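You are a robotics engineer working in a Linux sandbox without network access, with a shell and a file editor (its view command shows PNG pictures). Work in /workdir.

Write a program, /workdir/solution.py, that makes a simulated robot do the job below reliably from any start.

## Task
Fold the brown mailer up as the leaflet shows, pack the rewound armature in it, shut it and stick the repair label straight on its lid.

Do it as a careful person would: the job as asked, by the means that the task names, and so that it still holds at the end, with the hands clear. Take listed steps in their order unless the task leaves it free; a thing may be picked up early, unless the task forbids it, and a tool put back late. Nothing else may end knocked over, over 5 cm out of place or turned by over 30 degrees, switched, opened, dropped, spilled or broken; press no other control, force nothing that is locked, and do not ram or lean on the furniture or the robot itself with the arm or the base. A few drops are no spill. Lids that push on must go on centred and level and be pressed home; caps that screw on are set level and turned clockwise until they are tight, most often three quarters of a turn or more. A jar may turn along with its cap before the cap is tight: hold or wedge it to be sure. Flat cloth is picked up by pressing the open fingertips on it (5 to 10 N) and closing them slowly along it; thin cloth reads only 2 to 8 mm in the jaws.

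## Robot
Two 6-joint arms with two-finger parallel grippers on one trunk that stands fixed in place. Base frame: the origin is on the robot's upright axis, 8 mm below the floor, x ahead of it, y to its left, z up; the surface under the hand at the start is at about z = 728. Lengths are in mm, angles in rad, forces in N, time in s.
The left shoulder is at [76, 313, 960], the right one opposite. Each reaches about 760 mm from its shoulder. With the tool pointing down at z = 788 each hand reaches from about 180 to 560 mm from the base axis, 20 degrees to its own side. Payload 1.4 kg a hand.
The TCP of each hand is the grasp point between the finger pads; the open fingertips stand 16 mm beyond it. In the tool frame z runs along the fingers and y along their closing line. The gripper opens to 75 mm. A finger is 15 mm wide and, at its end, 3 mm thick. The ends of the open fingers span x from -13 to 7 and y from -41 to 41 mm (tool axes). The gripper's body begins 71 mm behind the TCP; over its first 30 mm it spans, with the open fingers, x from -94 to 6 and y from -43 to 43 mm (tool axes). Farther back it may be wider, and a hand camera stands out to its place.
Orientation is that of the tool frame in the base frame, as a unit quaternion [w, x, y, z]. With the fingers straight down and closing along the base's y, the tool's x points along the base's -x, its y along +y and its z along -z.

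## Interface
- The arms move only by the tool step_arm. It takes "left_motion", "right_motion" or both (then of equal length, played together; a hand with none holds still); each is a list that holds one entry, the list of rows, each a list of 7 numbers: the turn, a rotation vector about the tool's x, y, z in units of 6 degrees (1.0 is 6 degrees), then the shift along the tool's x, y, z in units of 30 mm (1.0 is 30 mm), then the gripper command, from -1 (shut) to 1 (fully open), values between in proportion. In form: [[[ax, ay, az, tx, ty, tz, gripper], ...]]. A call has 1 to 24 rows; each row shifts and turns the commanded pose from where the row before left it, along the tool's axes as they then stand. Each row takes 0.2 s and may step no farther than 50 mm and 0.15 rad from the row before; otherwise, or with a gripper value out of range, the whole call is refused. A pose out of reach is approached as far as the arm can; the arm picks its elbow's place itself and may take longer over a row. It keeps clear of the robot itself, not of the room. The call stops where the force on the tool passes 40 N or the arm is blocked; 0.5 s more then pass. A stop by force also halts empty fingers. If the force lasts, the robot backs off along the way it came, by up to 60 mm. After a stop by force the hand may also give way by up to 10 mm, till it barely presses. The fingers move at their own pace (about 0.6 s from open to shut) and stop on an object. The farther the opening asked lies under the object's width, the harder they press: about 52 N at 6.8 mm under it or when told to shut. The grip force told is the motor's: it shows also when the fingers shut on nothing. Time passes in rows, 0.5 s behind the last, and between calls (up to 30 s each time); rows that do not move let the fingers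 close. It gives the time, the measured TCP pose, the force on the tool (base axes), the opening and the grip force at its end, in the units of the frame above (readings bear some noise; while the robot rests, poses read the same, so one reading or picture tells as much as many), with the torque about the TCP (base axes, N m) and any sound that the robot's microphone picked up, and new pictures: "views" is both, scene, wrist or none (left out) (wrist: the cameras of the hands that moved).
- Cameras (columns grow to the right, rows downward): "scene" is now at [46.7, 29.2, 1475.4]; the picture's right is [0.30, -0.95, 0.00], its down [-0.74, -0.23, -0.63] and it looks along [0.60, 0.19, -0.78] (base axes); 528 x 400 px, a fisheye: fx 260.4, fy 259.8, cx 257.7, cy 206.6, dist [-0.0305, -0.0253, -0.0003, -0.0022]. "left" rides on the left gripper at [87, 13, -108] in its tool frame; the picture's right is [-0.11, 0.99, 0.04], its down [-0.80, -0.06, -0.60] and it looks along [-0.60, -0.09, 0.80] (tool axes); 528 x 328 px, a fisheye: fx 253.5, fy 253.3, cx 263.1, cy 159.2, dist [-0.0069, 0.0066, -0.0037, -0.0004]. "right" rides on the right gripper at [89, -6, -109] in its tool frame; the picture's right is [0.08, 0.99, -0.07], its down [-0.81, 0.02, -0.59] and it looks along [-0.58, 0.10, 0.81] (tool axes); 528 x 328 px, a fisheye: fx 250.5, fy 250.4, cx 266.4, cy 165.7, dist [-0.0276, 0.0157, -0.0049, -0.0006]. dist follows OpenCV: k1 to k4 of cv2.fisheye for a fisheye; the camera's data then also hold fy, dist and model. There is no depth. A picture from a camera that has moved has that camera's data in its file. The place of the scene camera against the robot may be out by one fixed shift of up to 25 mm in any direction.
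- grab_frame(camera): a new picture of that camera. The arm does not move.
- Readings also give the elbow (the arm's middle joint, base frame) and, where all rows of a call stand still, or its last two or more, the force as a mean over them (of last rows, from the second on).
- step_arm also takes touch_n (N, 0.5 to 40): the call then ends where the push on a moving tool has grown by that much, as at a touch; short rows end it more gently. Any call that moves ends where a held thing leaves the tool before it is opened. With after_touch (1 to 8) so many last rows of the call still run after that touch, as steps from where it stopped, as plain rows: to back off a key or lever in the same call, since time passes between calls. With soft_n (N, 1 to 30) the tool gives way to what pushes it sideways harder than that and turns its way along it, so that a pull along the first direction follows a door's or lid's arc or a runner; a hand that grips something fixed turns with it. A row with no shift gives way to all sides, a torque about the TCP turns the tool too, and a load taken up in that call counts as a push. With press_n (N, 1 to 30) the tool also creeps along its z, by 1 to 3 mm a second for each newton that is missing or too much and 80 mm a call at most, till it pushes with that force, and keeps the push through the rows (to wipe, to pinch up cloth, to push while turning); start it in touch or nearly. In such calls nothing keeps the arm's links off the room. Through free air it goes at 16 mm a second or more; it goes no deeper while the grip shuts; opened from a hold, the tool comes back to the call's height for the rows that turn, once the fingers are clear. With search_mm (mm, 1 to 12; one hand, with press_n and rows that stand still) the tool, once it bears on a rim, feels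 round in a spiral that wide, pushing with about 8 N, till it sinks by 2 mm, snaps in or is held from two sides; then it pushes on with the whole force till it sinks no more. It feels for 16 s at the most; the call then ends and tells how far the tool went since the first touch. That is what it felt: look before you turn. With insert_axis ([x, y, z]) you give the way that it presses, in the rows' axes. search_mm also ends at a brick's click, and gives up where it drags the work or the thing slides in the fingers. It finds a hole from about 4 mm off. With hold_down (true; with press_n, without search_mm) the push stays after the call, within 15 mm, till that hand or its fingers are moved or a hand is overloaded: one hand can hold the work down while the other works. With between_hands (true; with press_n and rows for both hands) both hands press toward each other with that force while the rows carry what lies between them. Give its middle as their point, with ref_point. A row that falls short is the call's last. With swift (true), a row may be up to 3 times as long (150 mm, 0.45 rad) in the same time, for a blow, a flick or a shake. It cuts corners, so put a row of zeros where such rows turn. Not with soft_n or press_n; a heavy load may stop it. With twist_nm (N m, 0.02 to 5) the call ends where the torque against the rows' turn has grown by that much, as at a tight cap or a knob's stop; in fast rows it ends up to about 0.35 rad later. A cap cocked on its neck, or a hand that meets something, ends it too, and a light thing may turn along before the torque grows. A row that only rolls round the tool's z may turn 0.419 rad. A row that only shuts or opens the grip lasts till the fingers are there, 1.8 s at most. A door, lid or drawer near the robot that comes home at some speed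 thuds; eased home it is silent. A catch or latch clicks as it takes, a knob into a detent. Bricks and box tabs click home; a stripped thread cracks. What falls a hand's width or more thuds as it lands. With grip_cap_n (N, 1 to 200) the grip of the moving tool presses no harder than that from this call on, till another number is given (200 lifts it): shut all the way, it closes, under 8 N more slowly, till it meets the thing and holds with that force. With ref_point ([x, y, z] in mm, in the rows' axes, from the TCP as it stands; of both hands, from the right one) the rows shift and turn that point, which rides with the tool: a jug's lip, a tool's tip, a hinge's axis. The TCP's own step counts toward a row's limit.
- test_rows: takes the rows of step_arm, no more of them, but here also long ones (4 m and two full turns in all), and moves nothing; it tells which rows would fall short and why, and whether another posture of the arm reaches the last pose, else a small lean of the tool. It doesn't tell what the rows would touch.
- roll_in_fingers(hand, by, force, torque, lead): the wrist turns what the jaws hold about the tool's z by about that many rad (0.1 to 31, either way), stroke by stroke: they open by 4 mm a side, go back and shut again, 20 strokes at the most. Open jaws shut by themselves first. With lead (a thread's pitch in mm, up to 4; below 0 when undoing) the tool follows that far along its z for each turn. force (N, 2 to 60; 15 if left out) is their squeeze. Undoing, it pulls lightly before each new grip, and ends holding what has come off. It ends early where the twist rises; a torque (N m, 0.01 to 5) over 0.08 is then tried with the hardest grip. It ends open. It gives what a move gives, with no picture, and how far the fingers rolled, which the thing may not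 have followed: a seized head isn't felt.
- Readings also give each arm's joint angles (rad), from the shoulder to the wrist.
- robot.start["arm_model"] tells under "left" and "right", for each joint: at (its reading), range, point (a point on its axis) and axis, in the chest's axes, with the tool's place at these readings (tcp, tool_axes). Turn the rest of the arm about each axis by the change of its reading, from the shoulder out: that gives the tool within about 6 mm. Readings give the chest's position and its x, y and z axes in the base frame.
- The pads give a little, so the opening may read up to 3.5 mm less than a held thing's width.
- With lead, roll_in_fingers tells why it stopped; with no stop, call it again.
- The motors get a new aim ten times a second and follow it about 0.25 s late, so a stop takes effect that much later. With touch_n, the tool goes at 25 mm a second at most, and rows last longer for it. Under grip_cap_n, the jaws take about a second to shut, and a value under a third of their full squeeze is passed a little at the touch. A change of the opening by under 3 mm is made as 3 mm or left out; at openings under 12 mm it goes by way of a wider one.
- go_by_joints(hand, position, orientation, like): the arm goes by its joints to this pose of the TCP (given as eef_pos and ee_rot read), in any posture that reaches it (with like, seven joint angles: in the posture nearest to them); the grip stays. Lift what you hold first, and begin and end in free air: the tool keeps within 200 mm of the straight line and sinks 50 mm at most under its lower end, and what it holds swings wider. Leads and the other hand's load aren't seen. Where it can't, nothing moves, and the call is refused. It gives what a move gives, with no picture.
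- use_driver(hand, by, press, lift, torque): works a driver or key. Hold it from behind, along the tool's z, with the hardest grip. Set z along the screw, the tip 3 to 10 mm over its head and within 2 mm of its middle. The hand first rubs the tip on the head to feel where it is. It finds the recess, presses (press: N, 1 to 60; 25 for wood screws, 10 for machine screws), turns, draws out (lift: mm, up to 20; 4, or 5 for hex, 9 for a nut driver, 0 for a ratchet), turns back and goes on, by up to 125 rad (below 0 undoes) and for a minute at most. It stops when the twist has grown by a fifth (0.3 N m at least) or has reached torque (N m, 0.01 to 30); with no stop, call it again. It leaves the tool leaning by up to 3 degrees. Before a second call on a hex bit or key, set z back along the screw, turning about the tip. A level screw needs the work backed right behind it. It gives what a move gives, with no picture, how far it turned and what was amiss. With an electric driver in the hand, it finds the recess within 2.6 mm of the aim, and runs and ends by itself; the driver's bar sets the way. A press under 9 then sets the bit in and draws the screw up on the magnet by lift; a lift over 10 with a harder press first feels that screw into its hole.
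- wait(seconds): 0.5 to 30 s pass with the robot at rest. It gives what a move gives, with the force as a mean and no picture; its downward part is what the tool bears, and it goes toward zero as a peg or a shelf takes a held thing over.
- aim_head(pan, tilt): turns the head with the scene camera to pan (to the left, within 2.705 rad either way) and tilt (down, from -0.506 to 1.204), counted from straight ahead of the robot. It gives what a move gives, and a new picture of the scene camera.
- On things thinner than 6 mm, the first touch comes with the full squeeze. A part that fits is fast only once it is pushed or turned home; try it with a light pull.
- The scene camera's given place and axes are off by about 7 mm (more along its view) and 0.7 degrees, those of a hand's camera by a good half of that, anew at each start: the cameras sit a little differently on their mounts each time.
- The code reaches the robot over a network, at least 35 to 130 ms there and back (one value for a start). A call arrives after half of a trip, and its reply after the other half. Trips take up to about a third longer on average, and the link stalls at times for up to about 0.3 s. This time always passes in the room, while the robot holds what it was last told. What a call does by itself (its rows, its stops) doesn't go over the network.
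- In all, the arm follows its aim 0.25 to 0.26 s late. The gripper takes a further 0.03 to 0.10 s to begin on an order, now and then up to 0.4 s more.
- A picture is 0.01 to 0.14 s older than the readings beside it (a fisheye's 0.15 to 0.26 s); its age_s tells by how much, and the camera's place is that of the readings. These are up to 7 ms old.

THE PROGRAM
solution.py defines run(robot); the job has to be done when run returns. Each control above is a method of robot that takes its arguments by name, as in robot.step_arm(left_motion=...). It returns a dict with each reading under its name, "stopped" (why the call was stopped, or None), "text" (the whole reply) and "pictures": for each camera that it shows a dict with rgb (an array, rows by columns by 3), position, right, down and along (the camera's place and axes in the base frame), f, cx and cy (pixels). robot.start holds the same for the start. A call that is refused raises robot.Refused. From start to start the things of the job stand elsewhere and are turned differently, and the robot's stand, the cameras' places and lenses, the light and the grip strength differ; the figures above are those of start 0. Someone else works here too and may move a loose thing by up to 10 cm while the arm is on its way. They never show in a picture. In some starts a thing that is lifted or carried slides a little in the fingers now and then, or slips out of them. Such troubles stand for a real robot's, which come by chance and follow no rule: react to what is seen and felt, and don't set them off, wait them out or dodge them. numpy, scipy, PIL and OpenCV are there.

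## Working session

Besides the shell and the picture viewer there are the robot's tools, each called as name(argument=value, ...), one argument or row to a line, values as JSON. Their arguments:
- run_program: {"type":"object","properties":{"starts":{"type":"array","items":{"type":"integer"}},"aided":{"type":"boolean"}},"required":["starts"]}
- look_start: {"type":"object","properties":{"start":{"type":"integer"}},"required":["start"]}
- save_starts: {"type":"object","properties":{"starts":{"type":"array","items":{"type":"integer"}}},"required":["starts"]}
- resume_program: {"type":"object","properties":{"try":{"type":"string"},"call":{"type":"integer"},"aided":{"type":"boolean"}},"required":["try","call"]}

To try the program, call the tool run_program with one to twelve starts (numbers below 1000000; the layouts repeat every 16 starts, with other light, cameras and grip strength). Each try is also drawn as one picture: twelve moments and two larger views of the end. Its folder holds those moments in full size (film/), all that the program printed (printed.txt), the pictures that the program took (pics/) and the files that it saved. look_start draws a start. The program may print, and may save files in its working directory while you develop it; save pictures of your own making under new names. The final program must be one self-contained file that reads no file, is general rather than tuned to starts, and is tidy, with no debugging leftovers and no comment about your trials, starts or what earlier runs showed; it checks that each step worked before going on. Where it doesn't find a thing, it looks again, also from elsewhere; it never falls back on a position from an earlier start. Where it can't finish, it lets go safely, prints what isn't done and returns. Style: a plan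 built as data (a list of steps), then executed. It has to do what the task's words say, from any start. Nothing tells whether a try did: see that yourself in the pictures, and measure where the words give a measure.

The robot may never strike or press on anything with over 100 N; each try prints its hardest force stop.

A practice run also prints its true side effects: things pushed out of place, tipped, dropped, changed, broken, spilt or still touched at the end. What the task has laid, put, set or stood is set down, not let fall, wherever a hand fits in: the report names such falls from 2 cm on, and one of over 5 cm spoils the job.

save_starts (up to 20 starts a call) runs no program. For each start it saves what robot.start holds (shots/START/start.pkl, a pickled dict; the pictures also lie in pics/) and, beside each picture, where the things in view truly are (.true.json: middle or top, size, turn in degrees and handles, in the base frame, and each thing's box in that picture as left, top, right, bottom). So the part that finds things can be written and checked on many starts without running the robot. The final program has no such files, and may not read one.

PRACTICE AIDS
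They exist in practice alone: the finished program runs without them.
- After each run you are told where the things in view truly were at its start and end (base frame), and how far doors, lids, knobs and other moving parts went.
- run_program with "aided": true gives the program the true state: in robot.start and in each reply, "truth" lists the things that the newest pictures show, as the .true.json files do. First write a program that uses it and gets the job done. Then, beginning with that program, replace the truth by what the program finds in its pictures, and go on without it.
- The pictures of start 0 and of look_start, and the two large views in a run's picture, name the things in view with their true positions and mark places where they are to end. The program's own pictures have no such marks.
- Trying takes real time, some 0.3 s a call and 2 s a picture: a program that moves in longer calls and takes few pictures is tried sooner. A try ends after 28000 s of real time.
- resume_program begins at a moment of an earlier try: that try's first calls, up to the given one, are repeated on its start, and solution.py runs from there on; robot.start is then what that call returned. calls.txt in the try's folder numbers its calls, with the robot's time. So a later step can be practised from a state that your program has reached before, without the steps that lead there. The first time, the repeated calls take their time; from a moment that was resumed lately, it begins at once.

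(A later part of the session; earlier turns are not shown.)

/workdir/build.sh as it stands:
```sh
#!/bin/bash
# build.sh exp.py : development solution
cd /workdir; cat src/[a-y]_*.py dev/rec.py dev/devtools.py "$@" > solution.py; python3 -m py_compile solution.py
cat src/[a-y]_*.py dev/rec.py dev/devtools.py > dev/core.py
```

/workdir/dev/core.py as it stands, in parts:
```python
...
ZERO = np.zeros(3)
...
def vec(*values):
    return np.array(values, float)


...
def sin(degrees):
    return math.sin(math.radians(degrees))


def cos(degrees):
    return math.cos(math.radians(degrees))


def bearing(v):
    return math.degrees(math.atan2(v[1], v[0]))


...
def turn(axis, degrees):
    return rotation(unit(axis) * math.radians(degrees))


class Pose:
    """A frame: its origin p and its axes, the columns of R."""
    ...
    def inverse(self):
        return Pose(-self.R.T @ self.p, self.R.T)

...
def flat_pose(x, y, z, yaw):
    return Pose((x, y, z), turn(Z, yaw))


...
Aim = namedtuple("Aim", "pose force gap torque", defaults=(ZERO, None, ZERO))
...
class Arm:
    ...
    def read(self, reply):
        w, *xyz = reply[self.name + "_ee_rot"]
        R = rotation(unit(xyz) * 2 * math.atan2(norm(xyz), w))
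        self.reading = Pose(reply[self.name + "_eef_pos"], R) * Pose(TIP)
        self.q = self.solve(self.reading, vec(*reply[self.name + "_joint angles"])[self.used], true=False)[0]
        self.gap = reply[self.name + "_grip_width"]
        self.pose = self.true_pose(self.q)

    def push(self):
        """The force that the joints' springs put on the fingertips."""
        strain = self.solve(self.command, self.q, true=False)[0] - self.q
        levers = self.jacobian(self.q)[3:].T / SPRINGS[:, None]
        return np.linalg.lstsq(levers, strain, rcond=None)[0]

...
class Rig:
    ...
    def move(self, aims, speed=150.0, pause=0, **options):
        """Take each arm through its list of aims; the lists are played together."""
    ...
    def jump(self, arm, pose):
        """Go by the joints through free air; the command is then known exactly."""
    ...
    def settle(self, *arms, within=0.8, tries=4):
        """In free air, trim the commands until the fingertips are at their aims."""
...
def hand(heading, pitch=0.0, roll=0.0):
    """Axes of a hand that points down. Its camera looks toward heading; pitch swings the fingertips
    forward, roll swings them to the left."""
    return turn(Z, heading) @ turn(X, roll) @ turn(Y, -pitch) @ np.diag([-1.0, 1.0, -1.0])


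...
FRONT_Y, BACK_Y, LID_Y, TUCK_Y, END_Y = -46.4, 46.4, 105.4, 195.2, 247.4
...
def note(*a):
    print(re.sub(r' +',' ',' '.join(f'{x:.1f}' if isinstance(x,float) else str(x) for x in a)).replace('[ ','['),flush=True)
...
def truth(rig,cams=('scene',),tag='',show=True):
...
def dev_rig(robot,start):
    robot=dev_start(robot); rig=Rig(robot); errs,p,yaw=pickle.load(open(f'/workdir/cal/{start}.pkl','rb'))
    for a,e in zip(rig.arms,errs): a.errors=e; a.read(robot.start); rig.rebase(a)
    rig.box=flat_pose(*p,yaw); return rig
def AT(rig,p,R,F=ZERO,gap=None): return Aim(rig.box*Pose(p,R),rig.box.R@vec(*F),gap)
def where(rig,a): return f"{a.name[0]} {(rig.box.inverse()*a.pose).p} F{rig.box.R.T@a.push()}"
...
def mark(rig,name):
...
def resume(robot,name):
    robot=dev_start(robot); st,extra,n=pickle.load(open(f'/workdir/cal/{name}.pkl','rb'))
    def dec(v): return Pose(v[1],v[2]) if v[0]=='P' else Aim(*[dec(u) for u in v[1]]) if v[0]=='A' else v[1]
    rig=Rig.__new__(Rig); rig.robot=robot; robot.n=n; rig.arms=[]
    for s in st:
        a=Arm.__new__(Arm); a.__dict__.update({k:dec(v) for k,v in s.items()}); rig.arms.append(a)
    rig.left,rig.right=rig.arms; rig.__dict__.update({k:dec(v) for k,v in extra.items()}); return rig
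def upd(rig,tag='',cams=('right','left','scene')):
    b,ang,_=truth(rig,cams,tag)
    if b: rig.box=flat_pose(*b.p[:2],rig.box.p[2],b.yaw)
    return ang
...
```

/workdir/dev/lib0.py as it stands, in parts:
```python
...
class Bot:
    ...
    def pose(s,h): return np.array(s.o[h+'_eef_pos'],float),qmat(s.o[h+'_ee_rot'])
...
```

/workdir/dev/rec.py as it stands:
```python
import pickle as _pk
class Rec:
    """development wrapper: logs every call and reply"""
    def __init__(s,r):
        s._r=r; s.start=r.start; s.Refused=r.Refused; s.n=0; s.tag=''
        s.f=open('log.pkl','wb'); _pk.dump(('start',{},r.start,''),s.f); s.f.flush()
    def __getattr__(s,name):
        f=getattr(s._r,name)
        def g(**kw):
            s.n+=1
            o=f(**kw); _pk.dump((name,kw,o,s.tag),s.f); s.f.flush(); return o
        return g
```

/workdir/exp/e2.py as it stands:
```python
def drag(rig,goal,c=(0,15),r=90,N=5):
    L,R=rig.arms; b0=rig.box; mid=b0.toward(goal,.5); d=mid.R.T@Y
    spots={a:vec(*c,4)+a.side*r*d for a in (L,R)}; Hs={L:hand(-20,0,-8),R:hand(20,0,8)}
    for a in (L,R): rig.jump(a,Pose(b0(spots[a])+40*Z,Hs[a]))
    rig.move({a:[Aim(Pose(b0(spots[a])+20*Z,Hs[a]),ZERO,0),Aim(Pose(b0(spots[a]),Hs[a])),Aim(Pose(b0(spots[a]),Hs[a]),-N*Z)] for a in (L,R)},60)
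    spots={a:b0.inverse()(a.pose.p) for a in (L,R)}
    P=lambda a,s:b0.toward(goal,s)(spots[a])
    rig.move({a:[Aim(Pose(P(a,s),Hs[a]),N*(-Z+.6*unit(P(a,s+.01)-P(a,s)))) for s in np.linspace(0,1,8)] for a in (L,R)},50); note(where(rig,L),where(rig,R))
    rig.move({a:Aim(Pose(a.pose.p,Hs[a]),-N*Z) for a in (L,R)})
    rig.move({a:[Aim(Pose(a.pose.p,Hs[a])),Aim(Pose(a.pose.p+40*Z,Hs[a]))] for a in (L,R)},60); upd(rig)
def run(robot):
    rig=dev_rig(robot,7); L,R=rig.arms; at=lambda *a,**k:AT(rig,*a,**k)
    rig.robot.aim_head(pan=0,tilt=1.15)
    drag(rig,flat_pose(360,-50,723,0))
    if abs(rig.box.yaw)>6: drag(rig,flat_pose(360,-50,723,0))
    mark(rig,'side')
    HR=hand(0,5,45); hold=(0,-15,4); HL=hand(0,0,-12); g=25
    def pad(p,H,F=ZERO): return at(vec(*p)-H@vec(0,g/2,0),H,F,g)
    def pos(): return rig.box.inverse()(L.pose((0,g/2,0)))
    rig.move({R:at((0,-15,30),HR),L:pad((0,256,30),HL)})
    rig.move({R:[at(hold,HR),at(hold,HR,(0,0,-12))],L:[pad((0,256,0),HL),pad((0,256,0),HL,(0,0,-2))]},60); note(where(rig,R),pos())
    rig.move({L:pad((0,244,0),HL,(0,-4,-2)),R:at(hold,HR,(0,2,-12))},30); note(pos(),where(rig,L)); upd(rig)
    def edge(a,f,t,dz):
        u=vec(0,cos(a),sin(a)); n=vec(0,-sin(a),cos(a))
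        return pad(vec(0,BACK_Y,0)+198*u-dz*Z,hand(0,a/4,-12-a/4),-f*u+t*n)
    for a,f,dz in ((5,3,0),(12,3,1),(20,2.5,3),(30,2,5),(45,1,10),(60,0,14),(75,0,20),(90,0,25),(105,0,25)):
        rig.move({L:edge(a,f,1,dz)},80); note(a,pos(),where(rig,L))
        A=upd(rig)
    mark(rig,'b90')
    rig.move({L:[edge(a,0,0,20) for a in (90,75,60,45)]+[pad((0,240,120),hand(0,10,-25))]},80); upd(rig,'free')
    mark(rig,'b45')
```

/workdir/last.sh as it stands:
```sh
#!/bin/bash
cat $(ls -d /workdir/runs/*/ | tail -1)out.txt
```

```bash
cd /workdir && ./last.sh
```

```text
l [-35.6 -21.3 2.3] F[1.7 -2.2 -4.8] r [126.7 58.6 0.4] F[0.4 1.9 -4.2]
#10 ([327.0, -44.0, 725.0], -35.0, 0) 
l [-46.9 79.1 2.3] F[-1. -2.4 -4.7] r [96. -28. 1.2] F[2. 1.6 -4.9]
#19 ([337.0, -52.0, 725.0], -22.0, 0) 
MARK side 19
r [-0. -17.6 1.5] F[-0.5 2. -13.4] [-1.4 255.5 -0.4]
[-0.6 245.2 0.5] l [-0.6 233. 3.3] F[0.1 -3.8 -2.1]
#25 ([337.0, -52.0, 724.0], -22.0, 0) 
5 [-1.7 245.1 17.6] l [-1.7 232.9 20.5] F[0.4 -3.4 0.9]
#29 ([337.0, -52.0, 724.0], -22.0, 0) B=2 lid=2
12 [-1.9 241.6 40.3] l [-1.9 229.5 43.5] F[0.4 -3.4 0.6]
#33 ([337.0, -52.0, 724.0], -22.0, 0) B=6 lid=5 tuck=1
20 [-2. 225.1 65.2] l [-1.9 213.3 69.3] F[0.1 -0.9 0.6]
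#37 ([337.0, -52.0, 724.0], -22.0, 0) 
30 [-2.6 206.1 95.3] l [-2.6 194.4 99.9] F[0.1 -0.2 0.5]
#41 ([337.0, -52.0, 724.0], -22.0, 0) 
45 [-0.3 178.5 131.2] l [-0.3 167.2 136.4] F[0.1 -0.2 0.5]
#45 ([337.0, -52.0, 724.0], -22.0, 0) 
60 [0.3 140.1 160.3] l [0.3 129.1 166.2] F[0.2 -0.2 0.2]
#49 ([337.0, -52.0, 724.0], -22.0, 0) 
75 [-2.1 92.6 173.9] l [-2.2 82. 180.5] F[0.3 -0.4 0. ]
#53 ([337.0, -52.0, 724.0], -22.0, 0) 
90 [-0.8 41.9 174.3] l [-0.9 31.7 181.5] F[0.3 0.3 0.1]
#57 ([337.0, -52.0, 724.0], -22.0, 0) 
105 [-1.8 -8.2 166.9] l [-1.9 -18. 174.7] F[0.6 -1.2 -1.3]
#61 ([337.0, -52.0, 724.0], -22.0, 0) 
MARK b90 61
#65 free ([337.0, -52.0, 724.0], -22.0, 0) 
MARK b45 65
```

```bash
cd /workdir && python3 - <<'E'
s=open('exp/e2.py').read()
s=s[:s.index('def run(')].replace("Hs={L:hand(-20,0,-8),R:hand(20,0,8)}","Hs={L:hand(-15,0),R:hand(15,0)}").replace("r=90","r=95")
s+='''
def pinch(rig,a,crease,d,length,top=42,cap=18,N=13):
    """crease: point on the crease (box), d: direction to the free edge (box)"""
    d=vec(*d); c=vec(*crease,0); axis=np.cross(d,Z); D=rig.box.R@d
    hd=bearing(D)-90*np.sign(D[1]); H0=rig.box.R.T@hand(hd); s=np.sign(H0[:,1]@d)
    def A(p,r,F,gap,half,sh=1):
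        H=turn(axis,r)@H0; aim=AT(rig,p+H@vec(0,s*half,0),H,F,gap)
        return aim._replace(torque=sh*np.cross(rig.box(p)-aim.pose.p,aim.force))
    def tips(): return f"A{rig.box.inverse()(a.pose((0,-s*a.gap/2,0)))} B{rig.box.inverse()(a.pose((0,s*a.gap/2,0)))} {a.gap}"
    p=c+d*(length+5-75)
    rig.move({a:[A(p+40*Z,-2,ZERO,75,37.5),A(p+10*Z,-2,ZERO,75,37.5)]}); rig.settle(a,within=1.2)
    rig.move({a:[A(p+3*Z,-2,ZERO,75,37.5),A(p+2.5*Z,-2,-N*Z,75,37.5,.6)]},60); note(tips())
    rig.move({a:a.aim._replace(gap=0)},400,grip_cap_n=cap); note(tips())
    p=rig.box.inverse()(a.pose((0,-s*a.gap/2,0))); h=a.gap/2
    rig.move({a:[A(p,r,-N*Z,0,h) for r in np.linspace(5,top,6)]},150); note(tips()); truth(rig,('right','left'))
    rig.move({a:[A(p,top,ZERO,0,h),A(p+3*Z,top,ZERO,75,h)]},400); 
    rig.move({a:A(p+40*Z+15*d,0,ZERO,75,h)},300,grip_cap_n=200); return upd(rig)
'''
open('exp/e2.py','w').write(s)
E
cat > exp/e8.py <<'E'
def run(robot):
    rig=dev_rig(robot,7); L,R=rig.arms
    rig.robot.aim_head(pan=0,tilt=1.15)
    for k in range(3):
        if abs(rig.box.yaw)>6: drag(rig,flat_pose(360,-50,723,0))
    mark(rig,'side')
    rig.move({L:AT(rig,(0,200,50),hand(0))})
    pinch(rig,R,(30,FRONT_Y),-Y,58.5)
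    pinch(rig,L,(0,TUCK_Y),Y,52.2)
    mark(rig,'tips')
E
./build.sh exp/e2.py exp/e8.py
```

```text
(no output)
```

run_program(
  starts=[7],
  aided=true,
)

```text
start 7: the program ran to its end; ended at 69 s after 54 calls; force stops 0; side effects: none; picture: runs/025_start7/film.png
truly, at the start (base frame, mm): brown mailer middle [335.0, 4.0, 724.0], turned -75.0 degrees; rewound armature middle [213.0, 337.0, 741.0], turned 52.0 degrees; brown mailer inside top [339.0, 5.0, 726.0], turned -75.0 degrees; repair label middle [413.0, -435.0, 798.0], turned -54.0 degrees; brown mailer left back ear middle [378.0, 134.0, 724.0], turned to 0.0 degrees (shut 90.0, open 0.0); brown mailer left outer wall middle [302.0, 128.0, 724.0], turned to -0.0 degrees (shut 90.0, open 0.0); brown mailer left wall top middle [294.0, 160.0, 724.0], turned to -0.0 degrees (shut 90.0, open 0.0); brown mailer left lid wing middle [453.0, 147.0, 724.0], turned to 0.0 degrees (shut 90.0, open 0.0); brown mailer left inner wall middle [286.0, 191.0, 724.0], turned to -0.0 degrees (shut 90.0, open 0.0); brown mailer back wall middle [408.0, 24.0, 724.0], turned to -0.0 degrees (shut 90.0, open 0.0); brown mailer right inner wall middle [383.0, -182.0, 724.0], turned to -0.0 degrees (shut 90.0, open 0.0); brown mailer left front ear middle [234.0, 97.0, 724.0], turned to -0.0 degrees (shut 90.0, open 0.0); brown mailer right wall top middle [375.0, -151.0, 724.0], turned to -0.0 degrees (shut 90.0, open 0.0); brown mailer lid middle [480.0, 42.0, 724.0], turned to -0.0 degrees (shut 90.0, open 0.0); brown mailer right outer wall middle [367.0, -119.0, 724.0], turned to -0.0 degrees (shut 90.0, open 0.0); brown mailer right front ear middle [292.0, -126.0, 724.0], turned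 to -0.0 degrees (shut 90.0, open 0.0)
truly, at the end (base frame, mm): brown mailer middle [349.0, -53.0, 725.0], turned -15.0 degrees; rewound armature middle [213.0, 337.0, 741.0], turned 52.0 degrees; brown mailer inside top [350.0, -49.0, 726.0], turned -15.0 degrees; repair label middle [413.0, -435.0, 798.0], turned -54.0 degrees; brown mailer tuck flap middle [406.0, 160.0, 725.0], turned to 0.0 degrees (shut 90.0, open 0.0); brown mailer front wall middle [329.0, -126.0, 725.0], turned to 0.0 degrees (shut 90.0, open 0.0); brown mailer lid middle [388.0, 92.0, 725.0], turned to 0.0 degrees (shut 90.0, open 0.0); brown mailer right front ear middle [441.0, -155.0, 725.0], turned to 0.0 degrees (shut 90.0, open 0.0); brown mailer right outer wall middle [473.0, -86.0, 725.0], turned to 0.0 degrees (shut 90.0, open 0.0); brown mailer left lid wing middle [283.0, 120.0, 725.0], turned to 0.1 degrees (shut 90.0, open 0.0); brown mailer right lid wing middle [492.0, 64.0, 725.0], turned to 0.0 degrees (shut 90.0, open 0.0); brown mailer back wall middle [369.0, 20.0, 725.0], turned to -0.0 degrees (shut 90.0, open 0.0); brown mailer left front ear middle [219.0, -95.0, 725.0], turned to 0.0 degrees (shut 90.0, open 0.0); brown mailer right wall top middle [504.0, -95.0, 725.0], turned to 0.0 degrees (shut 90.0, open 0.0); brown mailer right back ear middle [479.0, -11.0, 725.0], turned to 0.1 degrees (shut 90.0, open 0.0); brown mailer left outer wall middle [225.0, -20.0, 725.0], turned to 0.0 degrees (shut 90.0, open 0.0)
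truly, parts that move: brown mailer left back ear turns from 90 (shut) to 0 (open) degrees: 0 at the start, 0 to 0.1 on the way, 0.1 at the end; brown mailer left outer wall turns from 90 (shut) to 0 (open) degrees: -0 at the start, -0 to 0.1 on the way, 0 at the end; brown mailer left wall top turns from 90 (shut) to 0 (open) degrees: -0 at the start, -0 to -0 on the way, 0 at the end; brown mailer left lid wing turns from 90 (shut) to 0 (open) degrees: 0 at the start, 0 to 0.1 on the way, 0.1 at the end; brown mailer left inner wall turns from 90 (shut) to 0 (open) degrees: -0 at the start, -0 to -0 on the way, -0 at the end; brown mailer back wall turns from 90 (shut) to 0 (open) degrees: -0 at the start, -0 to -0 on the way, -0 at the end; brown mailer right inner wall turns from 90 (shut) to 0 (open) degrees: -0 at the start, -0 to -0 on the way, 0 at the end; brown mailer left front ear turns from 90 (shut) to 0 (open) degrees: -0 at the start, -0 to -0 on the way, 0 at the end
```

```bash
cd /workdir && ./last.sh
```

```text
l [-35.3 -26.3 1.9] F[1.1 -1.8 -3.8] r [131.4 59.5 0.6] F[0.6 1.8 -4.4]
#10 ([330.0, -41.0, 724.0], -37.0, 0) 
l [-56.4 72. 2.1] F[-0.8 -2.1 -4.8] r [102.7 -27.5 1. ] F[2.2 1.3 -4.7]
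#19 ([342.0, -48.0, 725.0], -23.0, 0) 
l [-40.3 93.2 2.1] F[-2.1 -1.7 -4.9] r [64.8 -58.8 1. ] F[2.6 1.1 -5. ]
#28 ([347.0, -51.0, 725.0], -15.0, 0) 
MARK side 28
A[30.1 -37.3 1.5] B[30.1 -112.1 -0.7] 74.9
A[30.1 -40.7 1.4] B[30. -106.4 -0.8] 65.7
unreached right [358.5 -124.2 743.1] [35. 68.3 57.9 85.7 112. 56.3] 0.7 0.1
A[33.3 -44.4 1.9] B[32.6 -63. 13.7] 22.0
#38 ([348.0, -54.0, 725.0], -15.0, 0) 
#43 ([348.0, -55.0, 725.0], -15.0, 0) 
A[0.3 178.2 0.4] B[0.1 253. -1.9] 74.9
A[-0.1 184.8 0.5] B[0. 248.6 -1.4] 63.8
A[2.6 192.7 2.4] B[2.1 203. 10.9] 13.3
#49 ([350.0, -52.0, 725.0], -15.0, 0) 
#54 ([349.0, -53.0, 725.0], -15.0, 0) 
MARK tips 54
```

```bash
cd /workdir && cat > exp/e9.py <<'E'
def run(robot):
    rig=dev_rig(robot,7); L,R=rig.arms
    rig.robot.aim_head(pan=0,tilt=1.15)
    rig.jump(R,Pose(rig.box((0,20,30)),hand(40))); s=1
    for pitch,roll,gap,N in ((0,0,0,6),(-3,0,0,6),(-12,0,0,6),(12,0,0,6),(30,0,0,6),(0,15,0,6),(0,0,30,6),(15,0,30,6),(-12,0,30,6),(0,0,0,14),(0,0,0,2.5),(-12,0,0,14),(15,0,30,14)):
        H=hand(45,pitch,roll); p=rig.box((0,10,3)); d=s*vec(1,-1,0)/2**.5; s=-s
        rig.move({R:[Aim(Pose(p+12*Z,H),ZERO,gap),Aim(Pose(p,H)),Aim(Pose(p,H),-N*Z)]},100)
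        p=R.pose.p; b=rig.box.inverse()(p)
        rig.move({R:[Aim(Pose(p,H),N*(.4*d-Z)),Aim(Pose(p+40*d,H),N*(.4*d-Z))]},40); F=R.push(); m=(R.pose.p-p)@d
        rig.move({R:[Aim(R.pose,-N*Z),Aim(R.pose),Aim(Pose(R.pose.p+12*Z,H))]},100)
        bx,_,_=truth(rig,('right','scene'),show=False); rig.box=flat_pose(*bx.p[:2],723,bx.yaw)
        note(pitch,roll,gap,N,'finger',m,'blank',(rig.box(b)-p)@d,'mu',f'{F@d/-F[2]:.2f}','z',b[2])
E
./build.sh exp/e2.py exp/e9.py
```

```text
(no output)
```

run_program(
  starts=[7],
  aided=true,
)

```text
start 7: the program crashed; ended at 1 s after 2 calls; force stops 0; side effects: none; picture: runs/026_start7/film.png
truly, at the start (base frame, mm): brown mailer middle [335.0, 4.0, 724.0], turned -75.0 degrees; rewound armature middle [213.0, 337.0, 741.0], turned 52.0 degrees; brown mailer inside top [339.0, 5.0, 726.0], turned -75.0 degrees; repair label middle [413.0, -435.0, 798.0], turned -54.0 degrees; brown mailer left back ear middle [378.0, 134.0, 724.0], turned to 0.0 degrees (shut 90.0, open 0.0); brown mailer left outer wall middle [302.0, 128.0, 724.0], turned to -0.0 degrees (shut 90.0, open 0.0); brown mailer left wall top middle [294.0, 160.0, 724.0], turned to -0.0 degrees (shut 90.0, open 0.0); brown mailer left lid wing middle [453.0, 147.0, 724.0], turned to 0.0 degrees (shut 90.0, open 0.0); brown mailer left inner wall middle [286.0, 191.0, 724.0], turned to -0.0 degrees (shut 90.0, open 0.0); brown mailer back wall middle [408.0, 24.0, 724.0], turned to -0.0 degrees (shut 90.0, open 0.0); brown mailer right inner wall middle [383.0, -182.0, 724.0], turned to -0.0 degrees (shut 90.0, open 0.0); brown mailer left front ear middle [234.0, 97.0, 724.0], turned to -0.0 degrees (shut 90.0, open 0.0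); brown mailer right wall top middle [375.0, -151.0, 724.0], turned to -0.0 degrees (shut 90.0, open 0.0); brown mailer lid middle [480.0, 42.0, 724.0], turned to -0.0 degrees (shut 90.0, open 0.0); brown mailer right outer wall middle [367.0, -119.0, 724.0], turned to -0.0 degrees (shut 90.0, open 0.0); brown mailer right front ear middle [292.0, -126.0, 724.0], turned to -0.0 degrees (shut 90.0, open 0.0)
truly, at the end (base frame, mm): brown mailer middle [335.0, 4.0, 724.0], turned -75.0 degrees; rewound armature middle [213.0, 337.0, 741.0], turned 52.0 degrees; brown mailer inside top [339.0, 5.0, 726.0], turned -75.0 degrees; repair label middle [413.0, -435.0, 798.0], turned -54.0 degrees; brown mailer left back ear middle [378.0, 134.0, 724.0], turned to 0.0 degrees (shut 90.0, open 0.0); brown mailer left outer wall middle [302.0, 128.0, 724.0], turned to -0.0 degrees (shut 90.0, open 0.0); brown mailer left wall top middle [294.0, 160.0, 724.0], turned to -0.0 degrees (shut 90.0, open 0.0); brown mailer left lid wing middle [453.0, 147.0, 724.0], turned to 0.0 degrees (shut 90.0, open 0.0); brown mailer left inner wall middle [286.0, 191.0, 724.0], turned to -0.0 degrees (shut 90.0, open 0.0); brown mailer back wall middle [408.0, 24.0, 724.0], turned to -0.0 degrees (shut 90.0, open 0.0); brown mailer right inner wall middle [383.0, -182.0, 724.0], turned to -0.0 degrees (shut 90.0, open 0.0); brown mailer left front ear middle [234.0, 97.0, 724.0], turned to -0.0 degrees (shut 90.0, open 0.0); brown mailer right wall top middle [375.0, -151.0, 724.0], turned to -0.0 degrees (shut 90.0, open 0.0); brown mailer lid middle [480.0, 42.0, 724.0], turned to -0.0 degrees (shut 90.0, open 0.0); brown mailer right outer wall middle [367.0, -119.0, 724.0], turned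 to -0.0 degrees (shut 90.0, open 0.0); brown mailer right front ear middle [292.0, -126.0, 724.0], turned to -0.0 degrees (shut 90.0, open 0.0)
truly, parts that move: brown mailer left back ear turns from 90 (shut) to 0 (open) degrees: 0 at the start, 0 to 0 on the way, 0 at the end; brown mailer left outer wall turns from 90 (shut) to 0 (open) degrees: -0 at the start, -0 to -0 on the way, -0 at the end; brown mailer left wall top turns from 90 (shut) to 0 (open) degrees: -0 at the start, -0 to -0 on the way, -0 at the end; brown mailer left lid wing turns from 90 (shut) to 0 (open) degrees: 0 at the start, 0 to 0 on the way, 0 at the end; brown mailer left inner wall turns from 90 (shut) to 0 (open) degrees: -0 at the start, -0 to -0 on the way, -0 at the end; brown mailer back wall turns from 90 (shut) to 0 (open) degrees: -0 at the start, -0 to -0 on the way, -0 at the end; brown mailer right inner wall turns from 90 (shut) to 0 (open) degrees: -0 at the start, -0 to -0 on the way, -0 at the end; brown mailer left front ear turns from 90 (shut) to 0 (open) degrees: -0 at the start, -0 to -0 on the way, -0 at the end
Traceback (most recent call last):
  File "solution.py", line 621, in run
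    rig.jump(R,Pose(rig.box((0,20,30)),hand(40))); s=1
    ~~~~~~~~^^^^^^^^^^^^^^^^^^^^^^^^^^^^^^^^^^^^^
  File "solution.py", line 296, in jump
    self.take(self.robot.go_by_joints(hand=arm.name, position=command(-TIP).tolist(),
              ~~~~~~~~~~~~~~~~~~~~~~~^^^^^^^^^^^^^^^^^^^^^^^^^^^^^^^^^^^^^^^^^^^^^^^^
  File "solution.py", line 538, in g
    o=f(**kw); _pk.dump((name,kw,o,s.tag),s.f); s.f.flush(); return o
Refused: it found no way there; nothing moved
```

```bash
cd /workdir && ./last.sh
```

```text
(no output)
```

```bash
cd /workdir && cat > dev/tail.py <<'E'
_run=run
def run(robot):
    try: _run(robot)
    except Exception as e:
        tb=traceback.extract_tb(e.__traceback__)
        note('CRASH',repr(e),[(f.name,f.lineno) for f in tb[1:6]])
E
sed -i 's|"$@" > solution.py|"$@" dev/tail.py > solution.py|' build.sh; sed -i 's/    rig.jump(R,Pose(rig.box((0,20,30))/    rig.jump(L,Pose((330,330,860),hand(0,10))); rig.jump(R,Pose(rig.box((0,20,30))/' exp/e9.py; ./build.sh exp/e2.py exp/e9.py
```

```text
(no output)
```

run_program(
  starts=[7],
  aided=true,
)

```text
start 7: the program ran to its end; ended at 77 s after 68 calls; force stops 0; side effects: the hand isn't clear of post box; picture: runs/027_start7/film.png
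truly, at the start (base frame, mm): brown mailer middle [335.0, 4.0, 724.0], turned -75.0 degrees; rewound armature middle [213.0, 337.0, 741.0], turned 52.0 degrees; brown mailer inside top [339.0, 5.0, 726.0], turned -75.0 degrees; repair label middle [413.0, -435.0, 798.0], turned -54.0 degrees; brown mailer left back ear middle [378.0, 134.0, 724.0], turned to 0.0 degrees (shut 90.0, open 0.0); brown mailer left outer wall middle [302.0, 128.0, 724.0], turned to -0.0 degrees (shut 90.0, open 0.0); brown mailer left wall top middle [294.0, 160.0, 724.0], turned to -0.0 degrees (shut 90.0, open 0.0); brown mailer left lid wing middle [453.0, 147.0, 724.0], turned to 0.0 degrees (shut 90.0, open 0.0); brown mailer left inner wall middle [286.0, 191.0, 724.0], turned to -0.0 degrees (shut 90.0, open 0.0); brown mailer back wall middle [408.0, 24.0, 724.0], turned to -0.0 degrees (shut 90.0, open 0.0); brown mailer right inner wall middle [383.0, -182.0, 724.0], turned to -0.0 degrees (shut 90.0, open 0.0); brown mailer left front ear middle [234.0, 97.0, 724.0], turned to -0.0 degrees (shut 90.0, open 0.0); brown mailer right wall top middle [375.0, -151.0, 724.0], turned to -0.0 degrees (shut 90.0, open 0.0); brown mailer lid middle [480.0, 42.0, 724.0], turned to -0.0 degrees (shut 90.0, open 0.0); brown mailer right outer wall middle [367.0, -119.0, 724.0], turned to -0.0 degrees (shut 90.0, open 0.0); brown mailer right front ear middle [292.0, -126.0, 724.0], turned to -0.0 degrees (shut 90.0, open 0.0)
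truly, at the end (base frame, mm): brown mailer middle [361.0, 7.0, 724.0], turned -74.0 degrees; rewound armature middle [213.0, 337.0, 741.0], turned 52.0 degrees; brown mailer inside top [365.0, 9.0, 726.0], turned -74.0 degrees; repair label middle [413.0, -435.0, 798.0], turned -54.0 degrees; brown mailer back wall middle [435.0, 28.0, 725.0], turned to 0.0 degrees (shut 90.0, open 0.0); brown mailer front wall middle [288.0, -13.0, 725.0], turned to 0.0 degrees (shut 90.0, open 0.0); brown mailer right outer wall middle [396.0, -116.0, 725.0], turned to 0.0 degrees (shut 90.0, open 0.0); brown mailer right back ear middle [464.0, -83.0, 725.0], turned to 0.0 degrees (shut 90.0, open 0.0); brown mailer right front ear middle [321.0, -123.0, 725.0], turned to 0.0 degrees (shut 90.0, open 0.0); brown mailer left outer wall middle [327.0, 131.0, 725.0], turned to 0.1 degrees (shut 90.0, open 0.0); brown mailer lid middle [506.0, 48.0, 725.0], turned to -0.0 degrees (shut 90.0, open 0.0); brown mailer right wall top middle [405.0, -147.0, 725.0], turned to 0.0 degrees (shut 90.0, open 0.0); brown mailer left back ear middle [402.0, 138.0, 725.0], turned to 0.0 degrees (shut 90.0, open 0.0); brown mailer left front ear middle [258.0, 98.0, 725.0], turned to 0.0 degrees (shut 90.0, open 0.0); brown mailer right lid wing middle [535.0, -56.0, 725.0], turned to 0.0 degrees (shut 90.0, open 0.0); brown mailer right inner wall middle [413.0, -178.0, 725.0], turned to -0.0 degrees (shut 90.0, open 0.0)
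truly, parts that move: brown mailer left back ear turns from 90 (shut) to 0 (open) degrees: 0 at the start, 0 to 0 on the way, 0 at the end; brown mailer left outer wall turns from 90 (shut) to 0 (open) degrees: -0 at the start, -0 to 0.1 on the way, 0.1 at the end; brown mailer left wall top turns from 90 (shut) to 0 (open) degrees: -0 at the start, -0 to -0 on the way, 0 at the end; brown mailer left lid wing turns from 90 (shut) to 0 (open) degrees: 0 at the start, 0 to 0 on the way, 0 at the end; brown mailer left inner wall turns from 90 (shut) to 0 (open) degrees: -0 at the start, -0 to -0 on the way, -0 at the end; brown mailer back wall turns from 90 (shut) to 0 (open) degrees: -0 at the start, -0 to 0.3 on the way, 0 at the end; brown mailer right inner wall turns from 90 (shut) to 0 (open) degrees: -0 at the start, -0 to -0 on the way, -0 at the end; brown mailer left front ear turns from 90 (shut) to 0 (open) degrees: -0 at the start, -0 to -0 on the way, 0 at the end
```

```bash
cd /workdir && ./last.sh
```

```text
0 0 0 6 finger 38.4 blank 23.2 mu 0.44 z 1.3
-3 0 0 6 finger 41.7 blank 27.4 mu 0.37 z 1.2
unreached right [376.2 -14.3 737.8] [42.2 77. 34.4 85.7 91.1 -1.7] 0.7 6.8
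-12 0 0 6 finger 40.7 blank 28.8 mu 0.36 z 2.6
12 0 0 6 finger 46.2 blank 17.6 mu 0.31 z 2.7
30 0 0 6 finger 37.1 blank 25.4 mu 0.41 z 4.9
0 15 0 6 finger 38.5 blank 26.8 mu 0.43 z 0.1
0 0 30 6 finger 42.5 blank 25.3 mu 0.37 z 1.2
15 0 30 6 finger 39.5 blank 25.3 mu 0.42 z 2.7
unreached right [381.8 -13.7 725.3] [41.8 78.4 34.4 82.1 91.1 -1.8] 1.7 0.2
-12 0 30 6 finger 36.7 blank 23.3 mu 0.49 z 2.3
0 0 0 14 finger 36.4 blank 29.0 mu 0.42 z 0.7
0 0 0 2.5 finger 42.3 blank 14.1 mu 0.29 z 1.1
unreached right [335.7 29.8 736.3] [48.7 77.1 34.4 83.3 89.6 5. ] 1.6 0.2
-12 0 0 14 finger 37.1 blank 26.9 mu 0.40 z 1.6
15 0 30 14 finger 40.1 blank 28.9 mu 0.43 z 2.5
```

```bash
cd /workdir && cat > exp/e9.py <<'E'
def run(robot):
    rig=resume(robot,'side'); L,R=rig.arms; at=lambda *a,**k:AT(rig,*a,**k); s=1
    rig.move({L:at((0,200,60),hand(-60,20),gap=75)})
    for N,v in ((10,5),(10,12),(10,40),(10,120),(5,8),(5,120)):
        H=hand(40); p=rig.box((0,10,3)); d=s*vec(1,-1,0)/2**.5; s=-s
        rig.move({R:[Aim(Pose(p+12*Z,H),ZERO,0),Aim(Pose(p,H)),Aim(Pose(p,H),-N*Z)]},100)
        p=R.pose.p; b=rig.box.inverse()(p)
        rig.move({R:[Aim(Pose(p,H),N*(.4*d-Z)),Aim(Pose(p+40*d,H),N*(.4*d-Z))]},v); F=R.push(); m=(R.pose.p-p)@d
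        rig.move({R:[Aim(R.pose,-N*Z),Aim(R.pose),Aim(Pose(R.pose.p+12*Z,H))]},100)
        bx,_,_=truth(rig,('right','scene'),show=False); rig.box=flat_pose(*bx.p[:2],723,bx.yaw)
        note(N,v,'finger',m,'blank',(rig.box(b)-p)@d,'mu',f'{F@d/-F[2]:.2f}','z',b[2])
    HL=hand(-90,25); hold=(0,70,4); g=25; x=25; HR=hand(0,0,9)
    rig.move({L:[at((x,70,30),HL),at((x,70,4),HL),at((x,70,4),HL,(0,0,-17))],R:at((x,-70,20),hand(0))},100)
    p=rig.box((x,-70,3)); H=hand(0); d=rig.box.R@-Y
    rig.move({R:[Aim(Pose(p,H)),Aim(Pose(p,H),-8*Z),Aim(Pose(p+25*d,H),8*(.5*d-Z))]},20); note('finger on card',where(rig,R)); upd(rig)
    rig.move({R:[Aim(R.pose),Aim(Pose(R.pose.p+12*Z,H))]},100)
    hold=(x,70,4)
    def pad(p,H,F=ZERO): return at(vec(*p)+H@vec(0,g/2,0),H,F,g)
    def pos(): return rig.box.inverse()(R.pose((0,-g/2,0)))
    g=70; HR=hand(0,0,4)
    def edge(a,f,t,dz):
        u=vec(0,-cos(a),sin(a)); n=vec(0,sin(a),cos(a))
        return pad(vec(x,FRONT_Y,0)+59*u-dz*Z,HR,-f*u+t*n)
    for f in (8,11,14):
        rig.move({R:[pad((x,-112,20),HR),pad((x,-112,0),HR),pad((x,-112,0),HR,(0,0,-3)),pad((x,-104,0),HR,(0,4,-4))]},60)
        rig.move({R:pad((x,-105,0),HR,(0,f,-3)),L:at(hold,HL,(0,-f/2,-17))}); note(f,pos(),where(rig,R),where(rig,L)); upd(rig)
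        for a,t in ((0,2),(5,3),(10,3.5),(15,4),(20,4),(30,4),(45,4)):
            rig.move({R:edge(a,f,t,0)},60); note(a,pos(),where(rig,R)); A=upd(rig)
            if pos()[2]>A.get('F',0)+6: break
        else: break
        rig.move({R:Aim(R.pose),L:at(hold,HL,(0,0,-17))})
E
./build.sh exp/e2.py exp/e9.py
```

```text
(no output)
```

resume_program(
  try="025_start7",
  call=28,
  aided=true,
)

```text
start 7: the program ran to its end; ended at 116 s after 74 calls; force stops 0; side effects: post box front is still touched; post box back is still touched; picture: runs/028_start7/film.png
truly, at the start (base frame, mm): brown mailer middle [335.0, 4.0, 724.0], turned -75.0 degrees; rewound armature middle [213.0, 337.0, 741.0], turned 52.0 degrees; brown mailer inside top [339.0, 5.0, 726.0], turned -75.0 degrees; repair label middle [413.0, -435.0, 798.0], turned -54.0 degrees; brown mailer left back ear middle [378.0, 134.0, 724.0], turned to 0.0 degrees (shut 90.0, open 0.0); brown mailer left outer wall middle [302.0, 128.0, 724.0], turned to -0.0 degrees (shut 90.0, open 0.0); brown mailer left wall top middle [294.0, 160.0, 724.0], turned to -0.0 degrees (shut 90.0, open 0.0); brown mailer left lid wing middle [453.0, 147.0, 724.0], turned to 0.0 degrees (shut 90.0, open 0.0); brown mailer left inner wall middle [286.0, 191.0, 724.0], turned to -0.0 degrees (shut 90.0, open 0.0); brown mailer back wall middle [408.0, 24.0, 724.0], turned to -0.0 degrees (shut 90.0, open 0.0); brown mailer right inner wall middle [383.0, -182.0, 724.0], turned to -0.0 degrees (shut 90.0, open 0.0); brown mailer left front ear middle [234.0, 97.0, 724.0], turned to -0.0 degrees (shut 90.0, open 0.0); brown mailer right wall top middle [375.0, -151.0, 724.0], turned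 to -0.0 degrees (shut 90.0, open 0.0); brown mailer lid middle [480.0, 42.0, 724.0], turned to -0.0 degrees (shut 90.0, open 0.0); brown mailer right outer wall middle [367.0, -119.0, 724.0], turned to -0.0 degrees (shut 90.0, open 0.0); brown mailer right front ear middle [292.0, -126.0, 724.0], turned to -0.0 degrees (shut 90.0, open 0.0)
truly, at the end (base frame, mm): brown mailer middle [362.0, -52.0, 725.0], turned -15.0 degrees; rewound armature middle [213.0, 337.0, 741.0], turned 52.0 degrees; brown mailer inside top [363.0, -48.0, 726.0], turned -15.0 degrees; brown mailer back wall middle [381.0, 22.0, 724.0], turned to 0.0 degrees (shut 90.0, open 0.0); brown mailer front wall middle [343.0, -125.0, 725.0], turned to 0.9 degrees (shut 90.0, open 0.0); brown mailer lid middle [400.0, 94.0, 725.0], turned to 0.0 degrees (shut 90.0, open 0.0); brown mailer right front ear middle [455.0, -152.0, 725.0], turned to 0.0 degrees (shut 90.0, open 0.0); brown mailer right back ear middle [492.0, -8.0, 725.0], turned to 0.1 degrees (shut 90.0, open 0.0); brown mailer right lid wing middle [504.0, 67.0, 725.0], turned to 0.0 degrees (shut 90.0, open 0.0); brown mailer right outer wall middle [486.0, -84.0, 725.0], turned to 0.7 degrees (shut 90.0, open 0.0); brown mailer left back ear middle [269.0, 49.0, 725.0], turned to 0.1 degrees (shut 90.0, open 0.0); brown mailer left front ear middle [232.0, -95.0, 725.0], turned to 0.0 degrees (shut 90.0, open 0.0); brown mailer tuck flap middle [418.0, 163.0, 725.0], turned to -0.0 degrees (shut 90.0, open 0.0); brown mailer left lid wing middle [295.0, 121.0, 725.0], turned to 0.0 degrees (shut 90.0, open 0.0); brown mailer right wall top middle [518.0, -92.0, 725.0], turned to 0.0 degrees (shut 90.0, open 0.0); brown mailer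 left outer wall middle [238.0, -19.0, 725.0], turned to 0.6 degrees (shut 90.0, open 0.0)
truly, parts that move: brown mailer left back ear turns from 90 (shut) to 0 (open) degrees: 0 at the start, 0 to 0.1 on the way, 0.1 at the end; brown mailer left outer wall turns from 90 (shut) to 0 (open) degrees: -0 at the start, -0 to 0.6 on the way, 0.6 at the end; brown mailer left wall top turns from 90 (shut) to 0 (open) degrees: -0 at the start, -0 to -0 on the way, 0 at the end; brown mailer left lid wing turns from 90 (shut) to 0 (open) degrees: 0 at the start, 0 to 0 on the way, 0 at the end; brown mailer left inner wall turns from 90 (shut) to 0 (open) degrees: -0 at the start, -0 to -0 on the way, -0 at the end; brown mailer back wall turns from 90 (shut) to 0 (open) degrees: -0 at the start, -0 to 3.4 on the way, 0 at the end; brown mailer right inner wall turns from 90 (shut) to 0 (open) degrees: -0 at the start, -0 to -0 on the way, 0 at the end; brown mailer left front ear turns from 90 (shut) to 0 (open) degrees: -0 at the start, -0 to -0 on the way, 0 at the end
```

```bash
cd /workdir && ./last.sh
```

```text
10 5 finger 40.9 blank 29.6 mu 0.39 z 1.3
10 12 finger 38.4 blank 29.0 mu 0.43 z 1.3
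10 40 finger 40.0 blank 29.0 mu 0.45 z 1.2
10 120 finger 36.0 blank 26.7 mu 0.50 z 1.2
5 8 finger 44.0 blank 24.7 mu 0.27 z 1.2
5 120 finger 42.7 blank 16.1 mu 0.38 z 1.3
finger on card r [32.3 -93.8 2.2] F[-0.6 -4.2 -6.6]
#67 ([362.0, -52.0, 725.0], -15.0, 0) 
8 [24.4 -101.3 -1.4] r [24.4 -66.5 1.7] F[-0. 7.1 -2.5] l [20.7 69.7 2.9] F[-0.1 -4.5 -18. ]
#73 ([362.0, -52.0, 725.0], -15.0, 0) 
0 [24.6 -100.9 -0.1] r [24.6 -66.1 3.3] F[0. 6.9 1.9]
#77 ([362.0, -52.0, 725.0], -15.0, 0) 
5 [24.5 -100.6 8.7] r [24.4 -65.8 12.2] F[0.2 7.2 1.9]
#81 ([362.0, -52.0, 727.0], -15.0, 3) B=3
11 [24.9 -100.1 -1.1] r [24.8 -65.3 2.2] F[0.2 9.6 -2.6] l [20.5 69.2 2.5] F[-0. -6.1 -17.9]
#87 ([362.0, -52.0, 725.0], -15.0, 0) F=1
0 [24.9 -99.9 -0.6] r [24.7 -65.1 2.7] F[0.3 9.6 2.1]
#91 ([362.0, -52.0, 725.0], -15.0, 0) F=1
5 [24.8 -99.3 7.7] r [24.7 -64.5 11. ] F[0.5 9.9 2.2]
#95 ([362.0, -52.0, 727.0], -15.0, 3) B=3 F=1
14 [25.6 -98.7 -1.3] r [25.5 -63.8 2. ] F[0.2 12.6 -2.6] l [20.5 68.5 2.7] F[-0. -7.6 -17.9]
#101 ([362.0, -52.0, 725.0], -15.0, 0) 
STOPPED None ['right hand out of reach, approached as far as the arm can: row 2 (row 2: the arm would meet the other arm; short by 4.0 mm and 0.0 rad)']
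CRASH Trouble('an arm was stopped on its way') [('run', 645), ('move', 273)]
```

```bash
cd /workdir
cat > exp/e9.py <<'E'
def lift(rig,a,c,d,length,f,t,top,holder,g=20,lean=10,hd=0,dbg=False):
    d=vec(*d); c=vec(*c,0); axis=np.cross(d,Z); H0=hand(hd); s=np.sign(H0[:,1]@d)
    def pad(p,F=ZERO,r=lean):
        H=turn(axis,-r)@H0; return AT(rig,p-H@vec(0,s*g/2,0),H,F,g)
    def pos(): return rig.box.inverse()(a.pose((0,s*g/2,0)))
    e=c+length*d; hold=holder.aim
    rig.move({a:[pad(e+8*d+40*Z),pad(e+8*d+12*Z)]})
    rig.move({a:[pad(e+8*d),pad(e+8*d,-3*Z),pad(e,-3*Z-3*d)]},50)
    rig.move({a:pad(e-2*d,-3*Z-f*d),holder:hold._replace(force=hold.force+rig.box.R@d*f*.45)}); note(pos(),where(rig,a),where(rig,holder))
    r=(pos()-c)@d
    def edge(al):
        R=turn(axis,al); k=np.interp(al,(0,25,60),(1,1,.25))
        return pad(c+R@d*r-np.interp(al,(0,30,90),(0,0,10))*Z,R@(-k*f*d+t*Z),lean+max(0,al-30)/4),hold._replace(force=hold.force+rig.box.R@d*f*.45*k)
    A=[edge(al) for al in np.linspace(0,top,10)]
    if dbg:
        for u,v in A: rig.move({a:u,holder:v},80); note(pos(),where(rig,a)); upd(rig)
    else: rig.move({a:[u for u,v in A],holder:[v for u,v in A]},80); note(pos(),where(rig,a)); upd(rig)
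    rig.move({a:[pad(c+turn(axis,al)@d*(r+k)) for al,k in ((top*.8,0),(top*.6,6),(top*.5,30))],holder:hold},100)
    return upd(rig,'free')
def stick(rig,c,d,al,r,H,t=0,off=4):
    R=turn(np.cross(d,Z),al); return AT(rig,vec(*c,1.5)+R@(r*vec(*d)-off*Z),H,R@Z*t,0)
def press(rig,a,p,H,N,gap):
    rig.move({a:[AT(rig,(*p,90),H,gap=gap),AT(rig,(*p,20),H)]}); rig.move({a:[AT(rig,(*p,4),H),AT(rig,(*p,4),H,(0,0,-N))]},60)
def up(rig,a,z=100):
    p=a.pose.p; rig.move({a:[Aim(Pose(p,a.aim.pose.R)),Aim(Pose((p[0],p[1],max(p[2],rig.box.p[2]+z)),a.aim.pose.R))]})
E
cat > exp/e10.py <<'E'
def run(robot):
    rig=resume(robot,'side'); L,R=rig.arms
    rig.move({R:AT(rig,(0,-130,50),hand(0))})
    press(rig,L,(25,32),hand(-90,35),16,75)
    if lift(rig,R,(25,FRONT_Y),-Y,58.5,11,3.5,70,L,dbg=True).get('F',0)<20: return
    mark(rig,'f1')
    S=lambda al,t=0,off=4:stick(rig,(25,FRONT_Y),-Y,al,47,hand(0,0,50),t,off)
    rig.move({R:AT(rig,(25,-125,15),hand(0,0,50),gap=0)})
    def F(): return truth(rig,('right','left'),show=False)[2]['brown mailer front wall']['now']
    for t in (0,0,2,4,8,15,30,60,120):
        rig.move({R:[S(al,t) for al,t in ((25,0),(50,2),(75,3),(100,4))]},150)
        for k in range(0,t,30): rig.robot.wait(seconds=min(30,t-k))
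        a=F()
        rig.move({R:[S(al) for al in (75,50,25)]},150); note(t,a,F())
    for k in range(3): rig.robot.wait(seconds=30); note(F())
    upd(rig)
E
./build.sh exp/e2.py exp/e9.py exp/e10.py
```

```text
(no output)
```

resume_program(
  try="025_start7",
  call=28,
  aided=true,
)

```text
start 7: the program ran to its end; ended at 58 s after 50 calls; force stops 0; side effects: post box is still touched; picture: runs/029_start7/film.png
truly, at the start (base frame, mm): brown mailer middle [335.0, 4.0, 724.0], turned -75.0 degrees; rewound armature middle [213.0, 337.0, 741.0], turned 52.0 degrees; brown mailer inside top [339.0, 5.0, 726.0], turned -75.0 degrees; repair label middle [413.0, -435.0, 798.0], turned -54.0 degrees; brown mailer left back ear middle [378.0, 134.0, 724.0], turned to 0.0 degrees (shut 90.0, open 0.0); brown mailer left outer wall middle [302.0, 128.0, 724.0], turned to -0.0 degrees (shut 90.0, open 0.0); brown mailer left wall top middle [294.0, 160.0, 724.0], turned to -0.0 degrees (shut 90.0, open 0.0); brown mailer left lid wing middle [453.0, 147.0, 724.0], turned to 0.0 degrees (shut 90.0, open 0.0); brown mailer left inner wall middle [286.0, 191.0, 724.0], turned to -0.0 degrees (shut 90.0, open 0.0); brown mailer back wall middle [408.0, 24.0, 724.0], turned to -0.0 degrees (shut 90.0, open 0.0); brown mailer right inner wall middle [383.0, -182.0, 724.0], turned to -0.0 degrees (shut 90.0, open 0.0); brown mailer left front ear middle [234.0, 97.0, 724.0], turned to -0.0 degrees (shut 90.0, open 0.0); brown mailer right wall top middle [375.0, -151.0, 724.0], turned to -0.0 degrees (shut 90.0, open 0.0); brown mailer lid middle [480.0, 42.0, 724.0], turned to -0.0 degrees (shut 90.0, open 0.0); brown mailer right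 outer wall middle [367.0, -119.0, 724.0], turned to -0.0 degrees (shut 90.0, open 0.0); brown mailer right front ear middle [292.0, -126.0, 724.0], turned to -0.0 degrees (shut 90.0, open 0.0)
truly, at the end (base frame, mm): brown mailer middle [347.0, -50.0, 724.0], turned -15.0 degrees; rewound armature middle [213.0, 337.0, 741.0], turned 52.0 degrees; brown mailer inside top [348.0, -46.0, 726.0], turned -15.0 degrees; repair label middle [413.0, -435.0, 798.0], turned -54.0 degrees; brown mailer back wall middle [367.0, 23.0, 724.0], turned to -0.0 degrees (shut 90.0, open 0.0); brown mailer front wall middle [328.0, -124.0, 725.0], turned to -0.0 degrees (shut 90.0, open 0.0); brown mailer right back ear middle [477.0, -8.0, 725.0], turned to 0.1 degrees (shut 90.0, open 0.0); brown mailer lid middle [386.0, 95.0, 725.0], turned to 0.3 degrees (shut 90.0, open 0.0); brown mailer right outer wall middle [471.0, -83.0, 725.0], turned to 0.3 degrees (shut 90.0, open 0.0); brown mailer right front ear middle [439.0, -152.0, 725.0], turned to 0.0 degrees (shut 90.0, open 0.0); brown mailer right lid wing middle [490.0, 67.0, 725.0], turned to 0.1 degrees (shut 90.0, open 0.0); brown mailer left back ear middle [255.0, 51.0, 725.0], turned to 0.1 degrees (shut 90.0, open 0.0); brown mailer right wall top middle [503.0, -91.0, 725.0], turned to -0.0 degrees (shut 90.0, open 0.0); brown mailer left front ear middle [217.0, -93.0, 725.0], turned to 0.0 degrees (shut 90.0, open 0.0); brown mailer left outer wall middle [224.0, -18.0, 725.0], turned to 0.3 degrees (shut 90.0, open 0.0); brown mailer left lid wing middle [281.0, 122.0, 725.0], turned to 0.1 degrees (shut 90.0, open 0.0)
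truly, parts that move: brown mailer left back ear turns from 90 (shut) to 0 (open) degrees: 0 at the start, 0 to 0.1 on the way, 0.1 at the end; brown mailer left outer wall turns from 90 (shut) to 0 (open) degrees: -0 at the start, -0 to 1.5 on the way, 0.3 at the end; brown mailer left wall top turns from 90 (shut) to 0 (open) degrees: -0 at the start, -0 to -0 on the way, 0 at the end; brown mailer left lid wing turns from 90 (shut) to 0 (open) degrees: 0 at the start, 0 to 0.1 on the way, 0.1 at the end; brown mailer left inner wall turns from 90 (shut) to 0 (open) degrees: -0 at the start, -0 to -0 on the way, -0 at the end; brown mailer back wall turns from 90 (shut) to 0 (open) degrees: -0 at the start, -0 to 8.4 on the way, -0 at the end; brown mailer right inner wall turns from 90 (shut) to 0 (open) degrees: -0 at the start, -0 to -0 on the way, 0 at the end; brown mailer left front ear turns from 90 (shut) to 0 (open) degrees: -0 at the start, -0 to -0 on the way, 0 at the end
```

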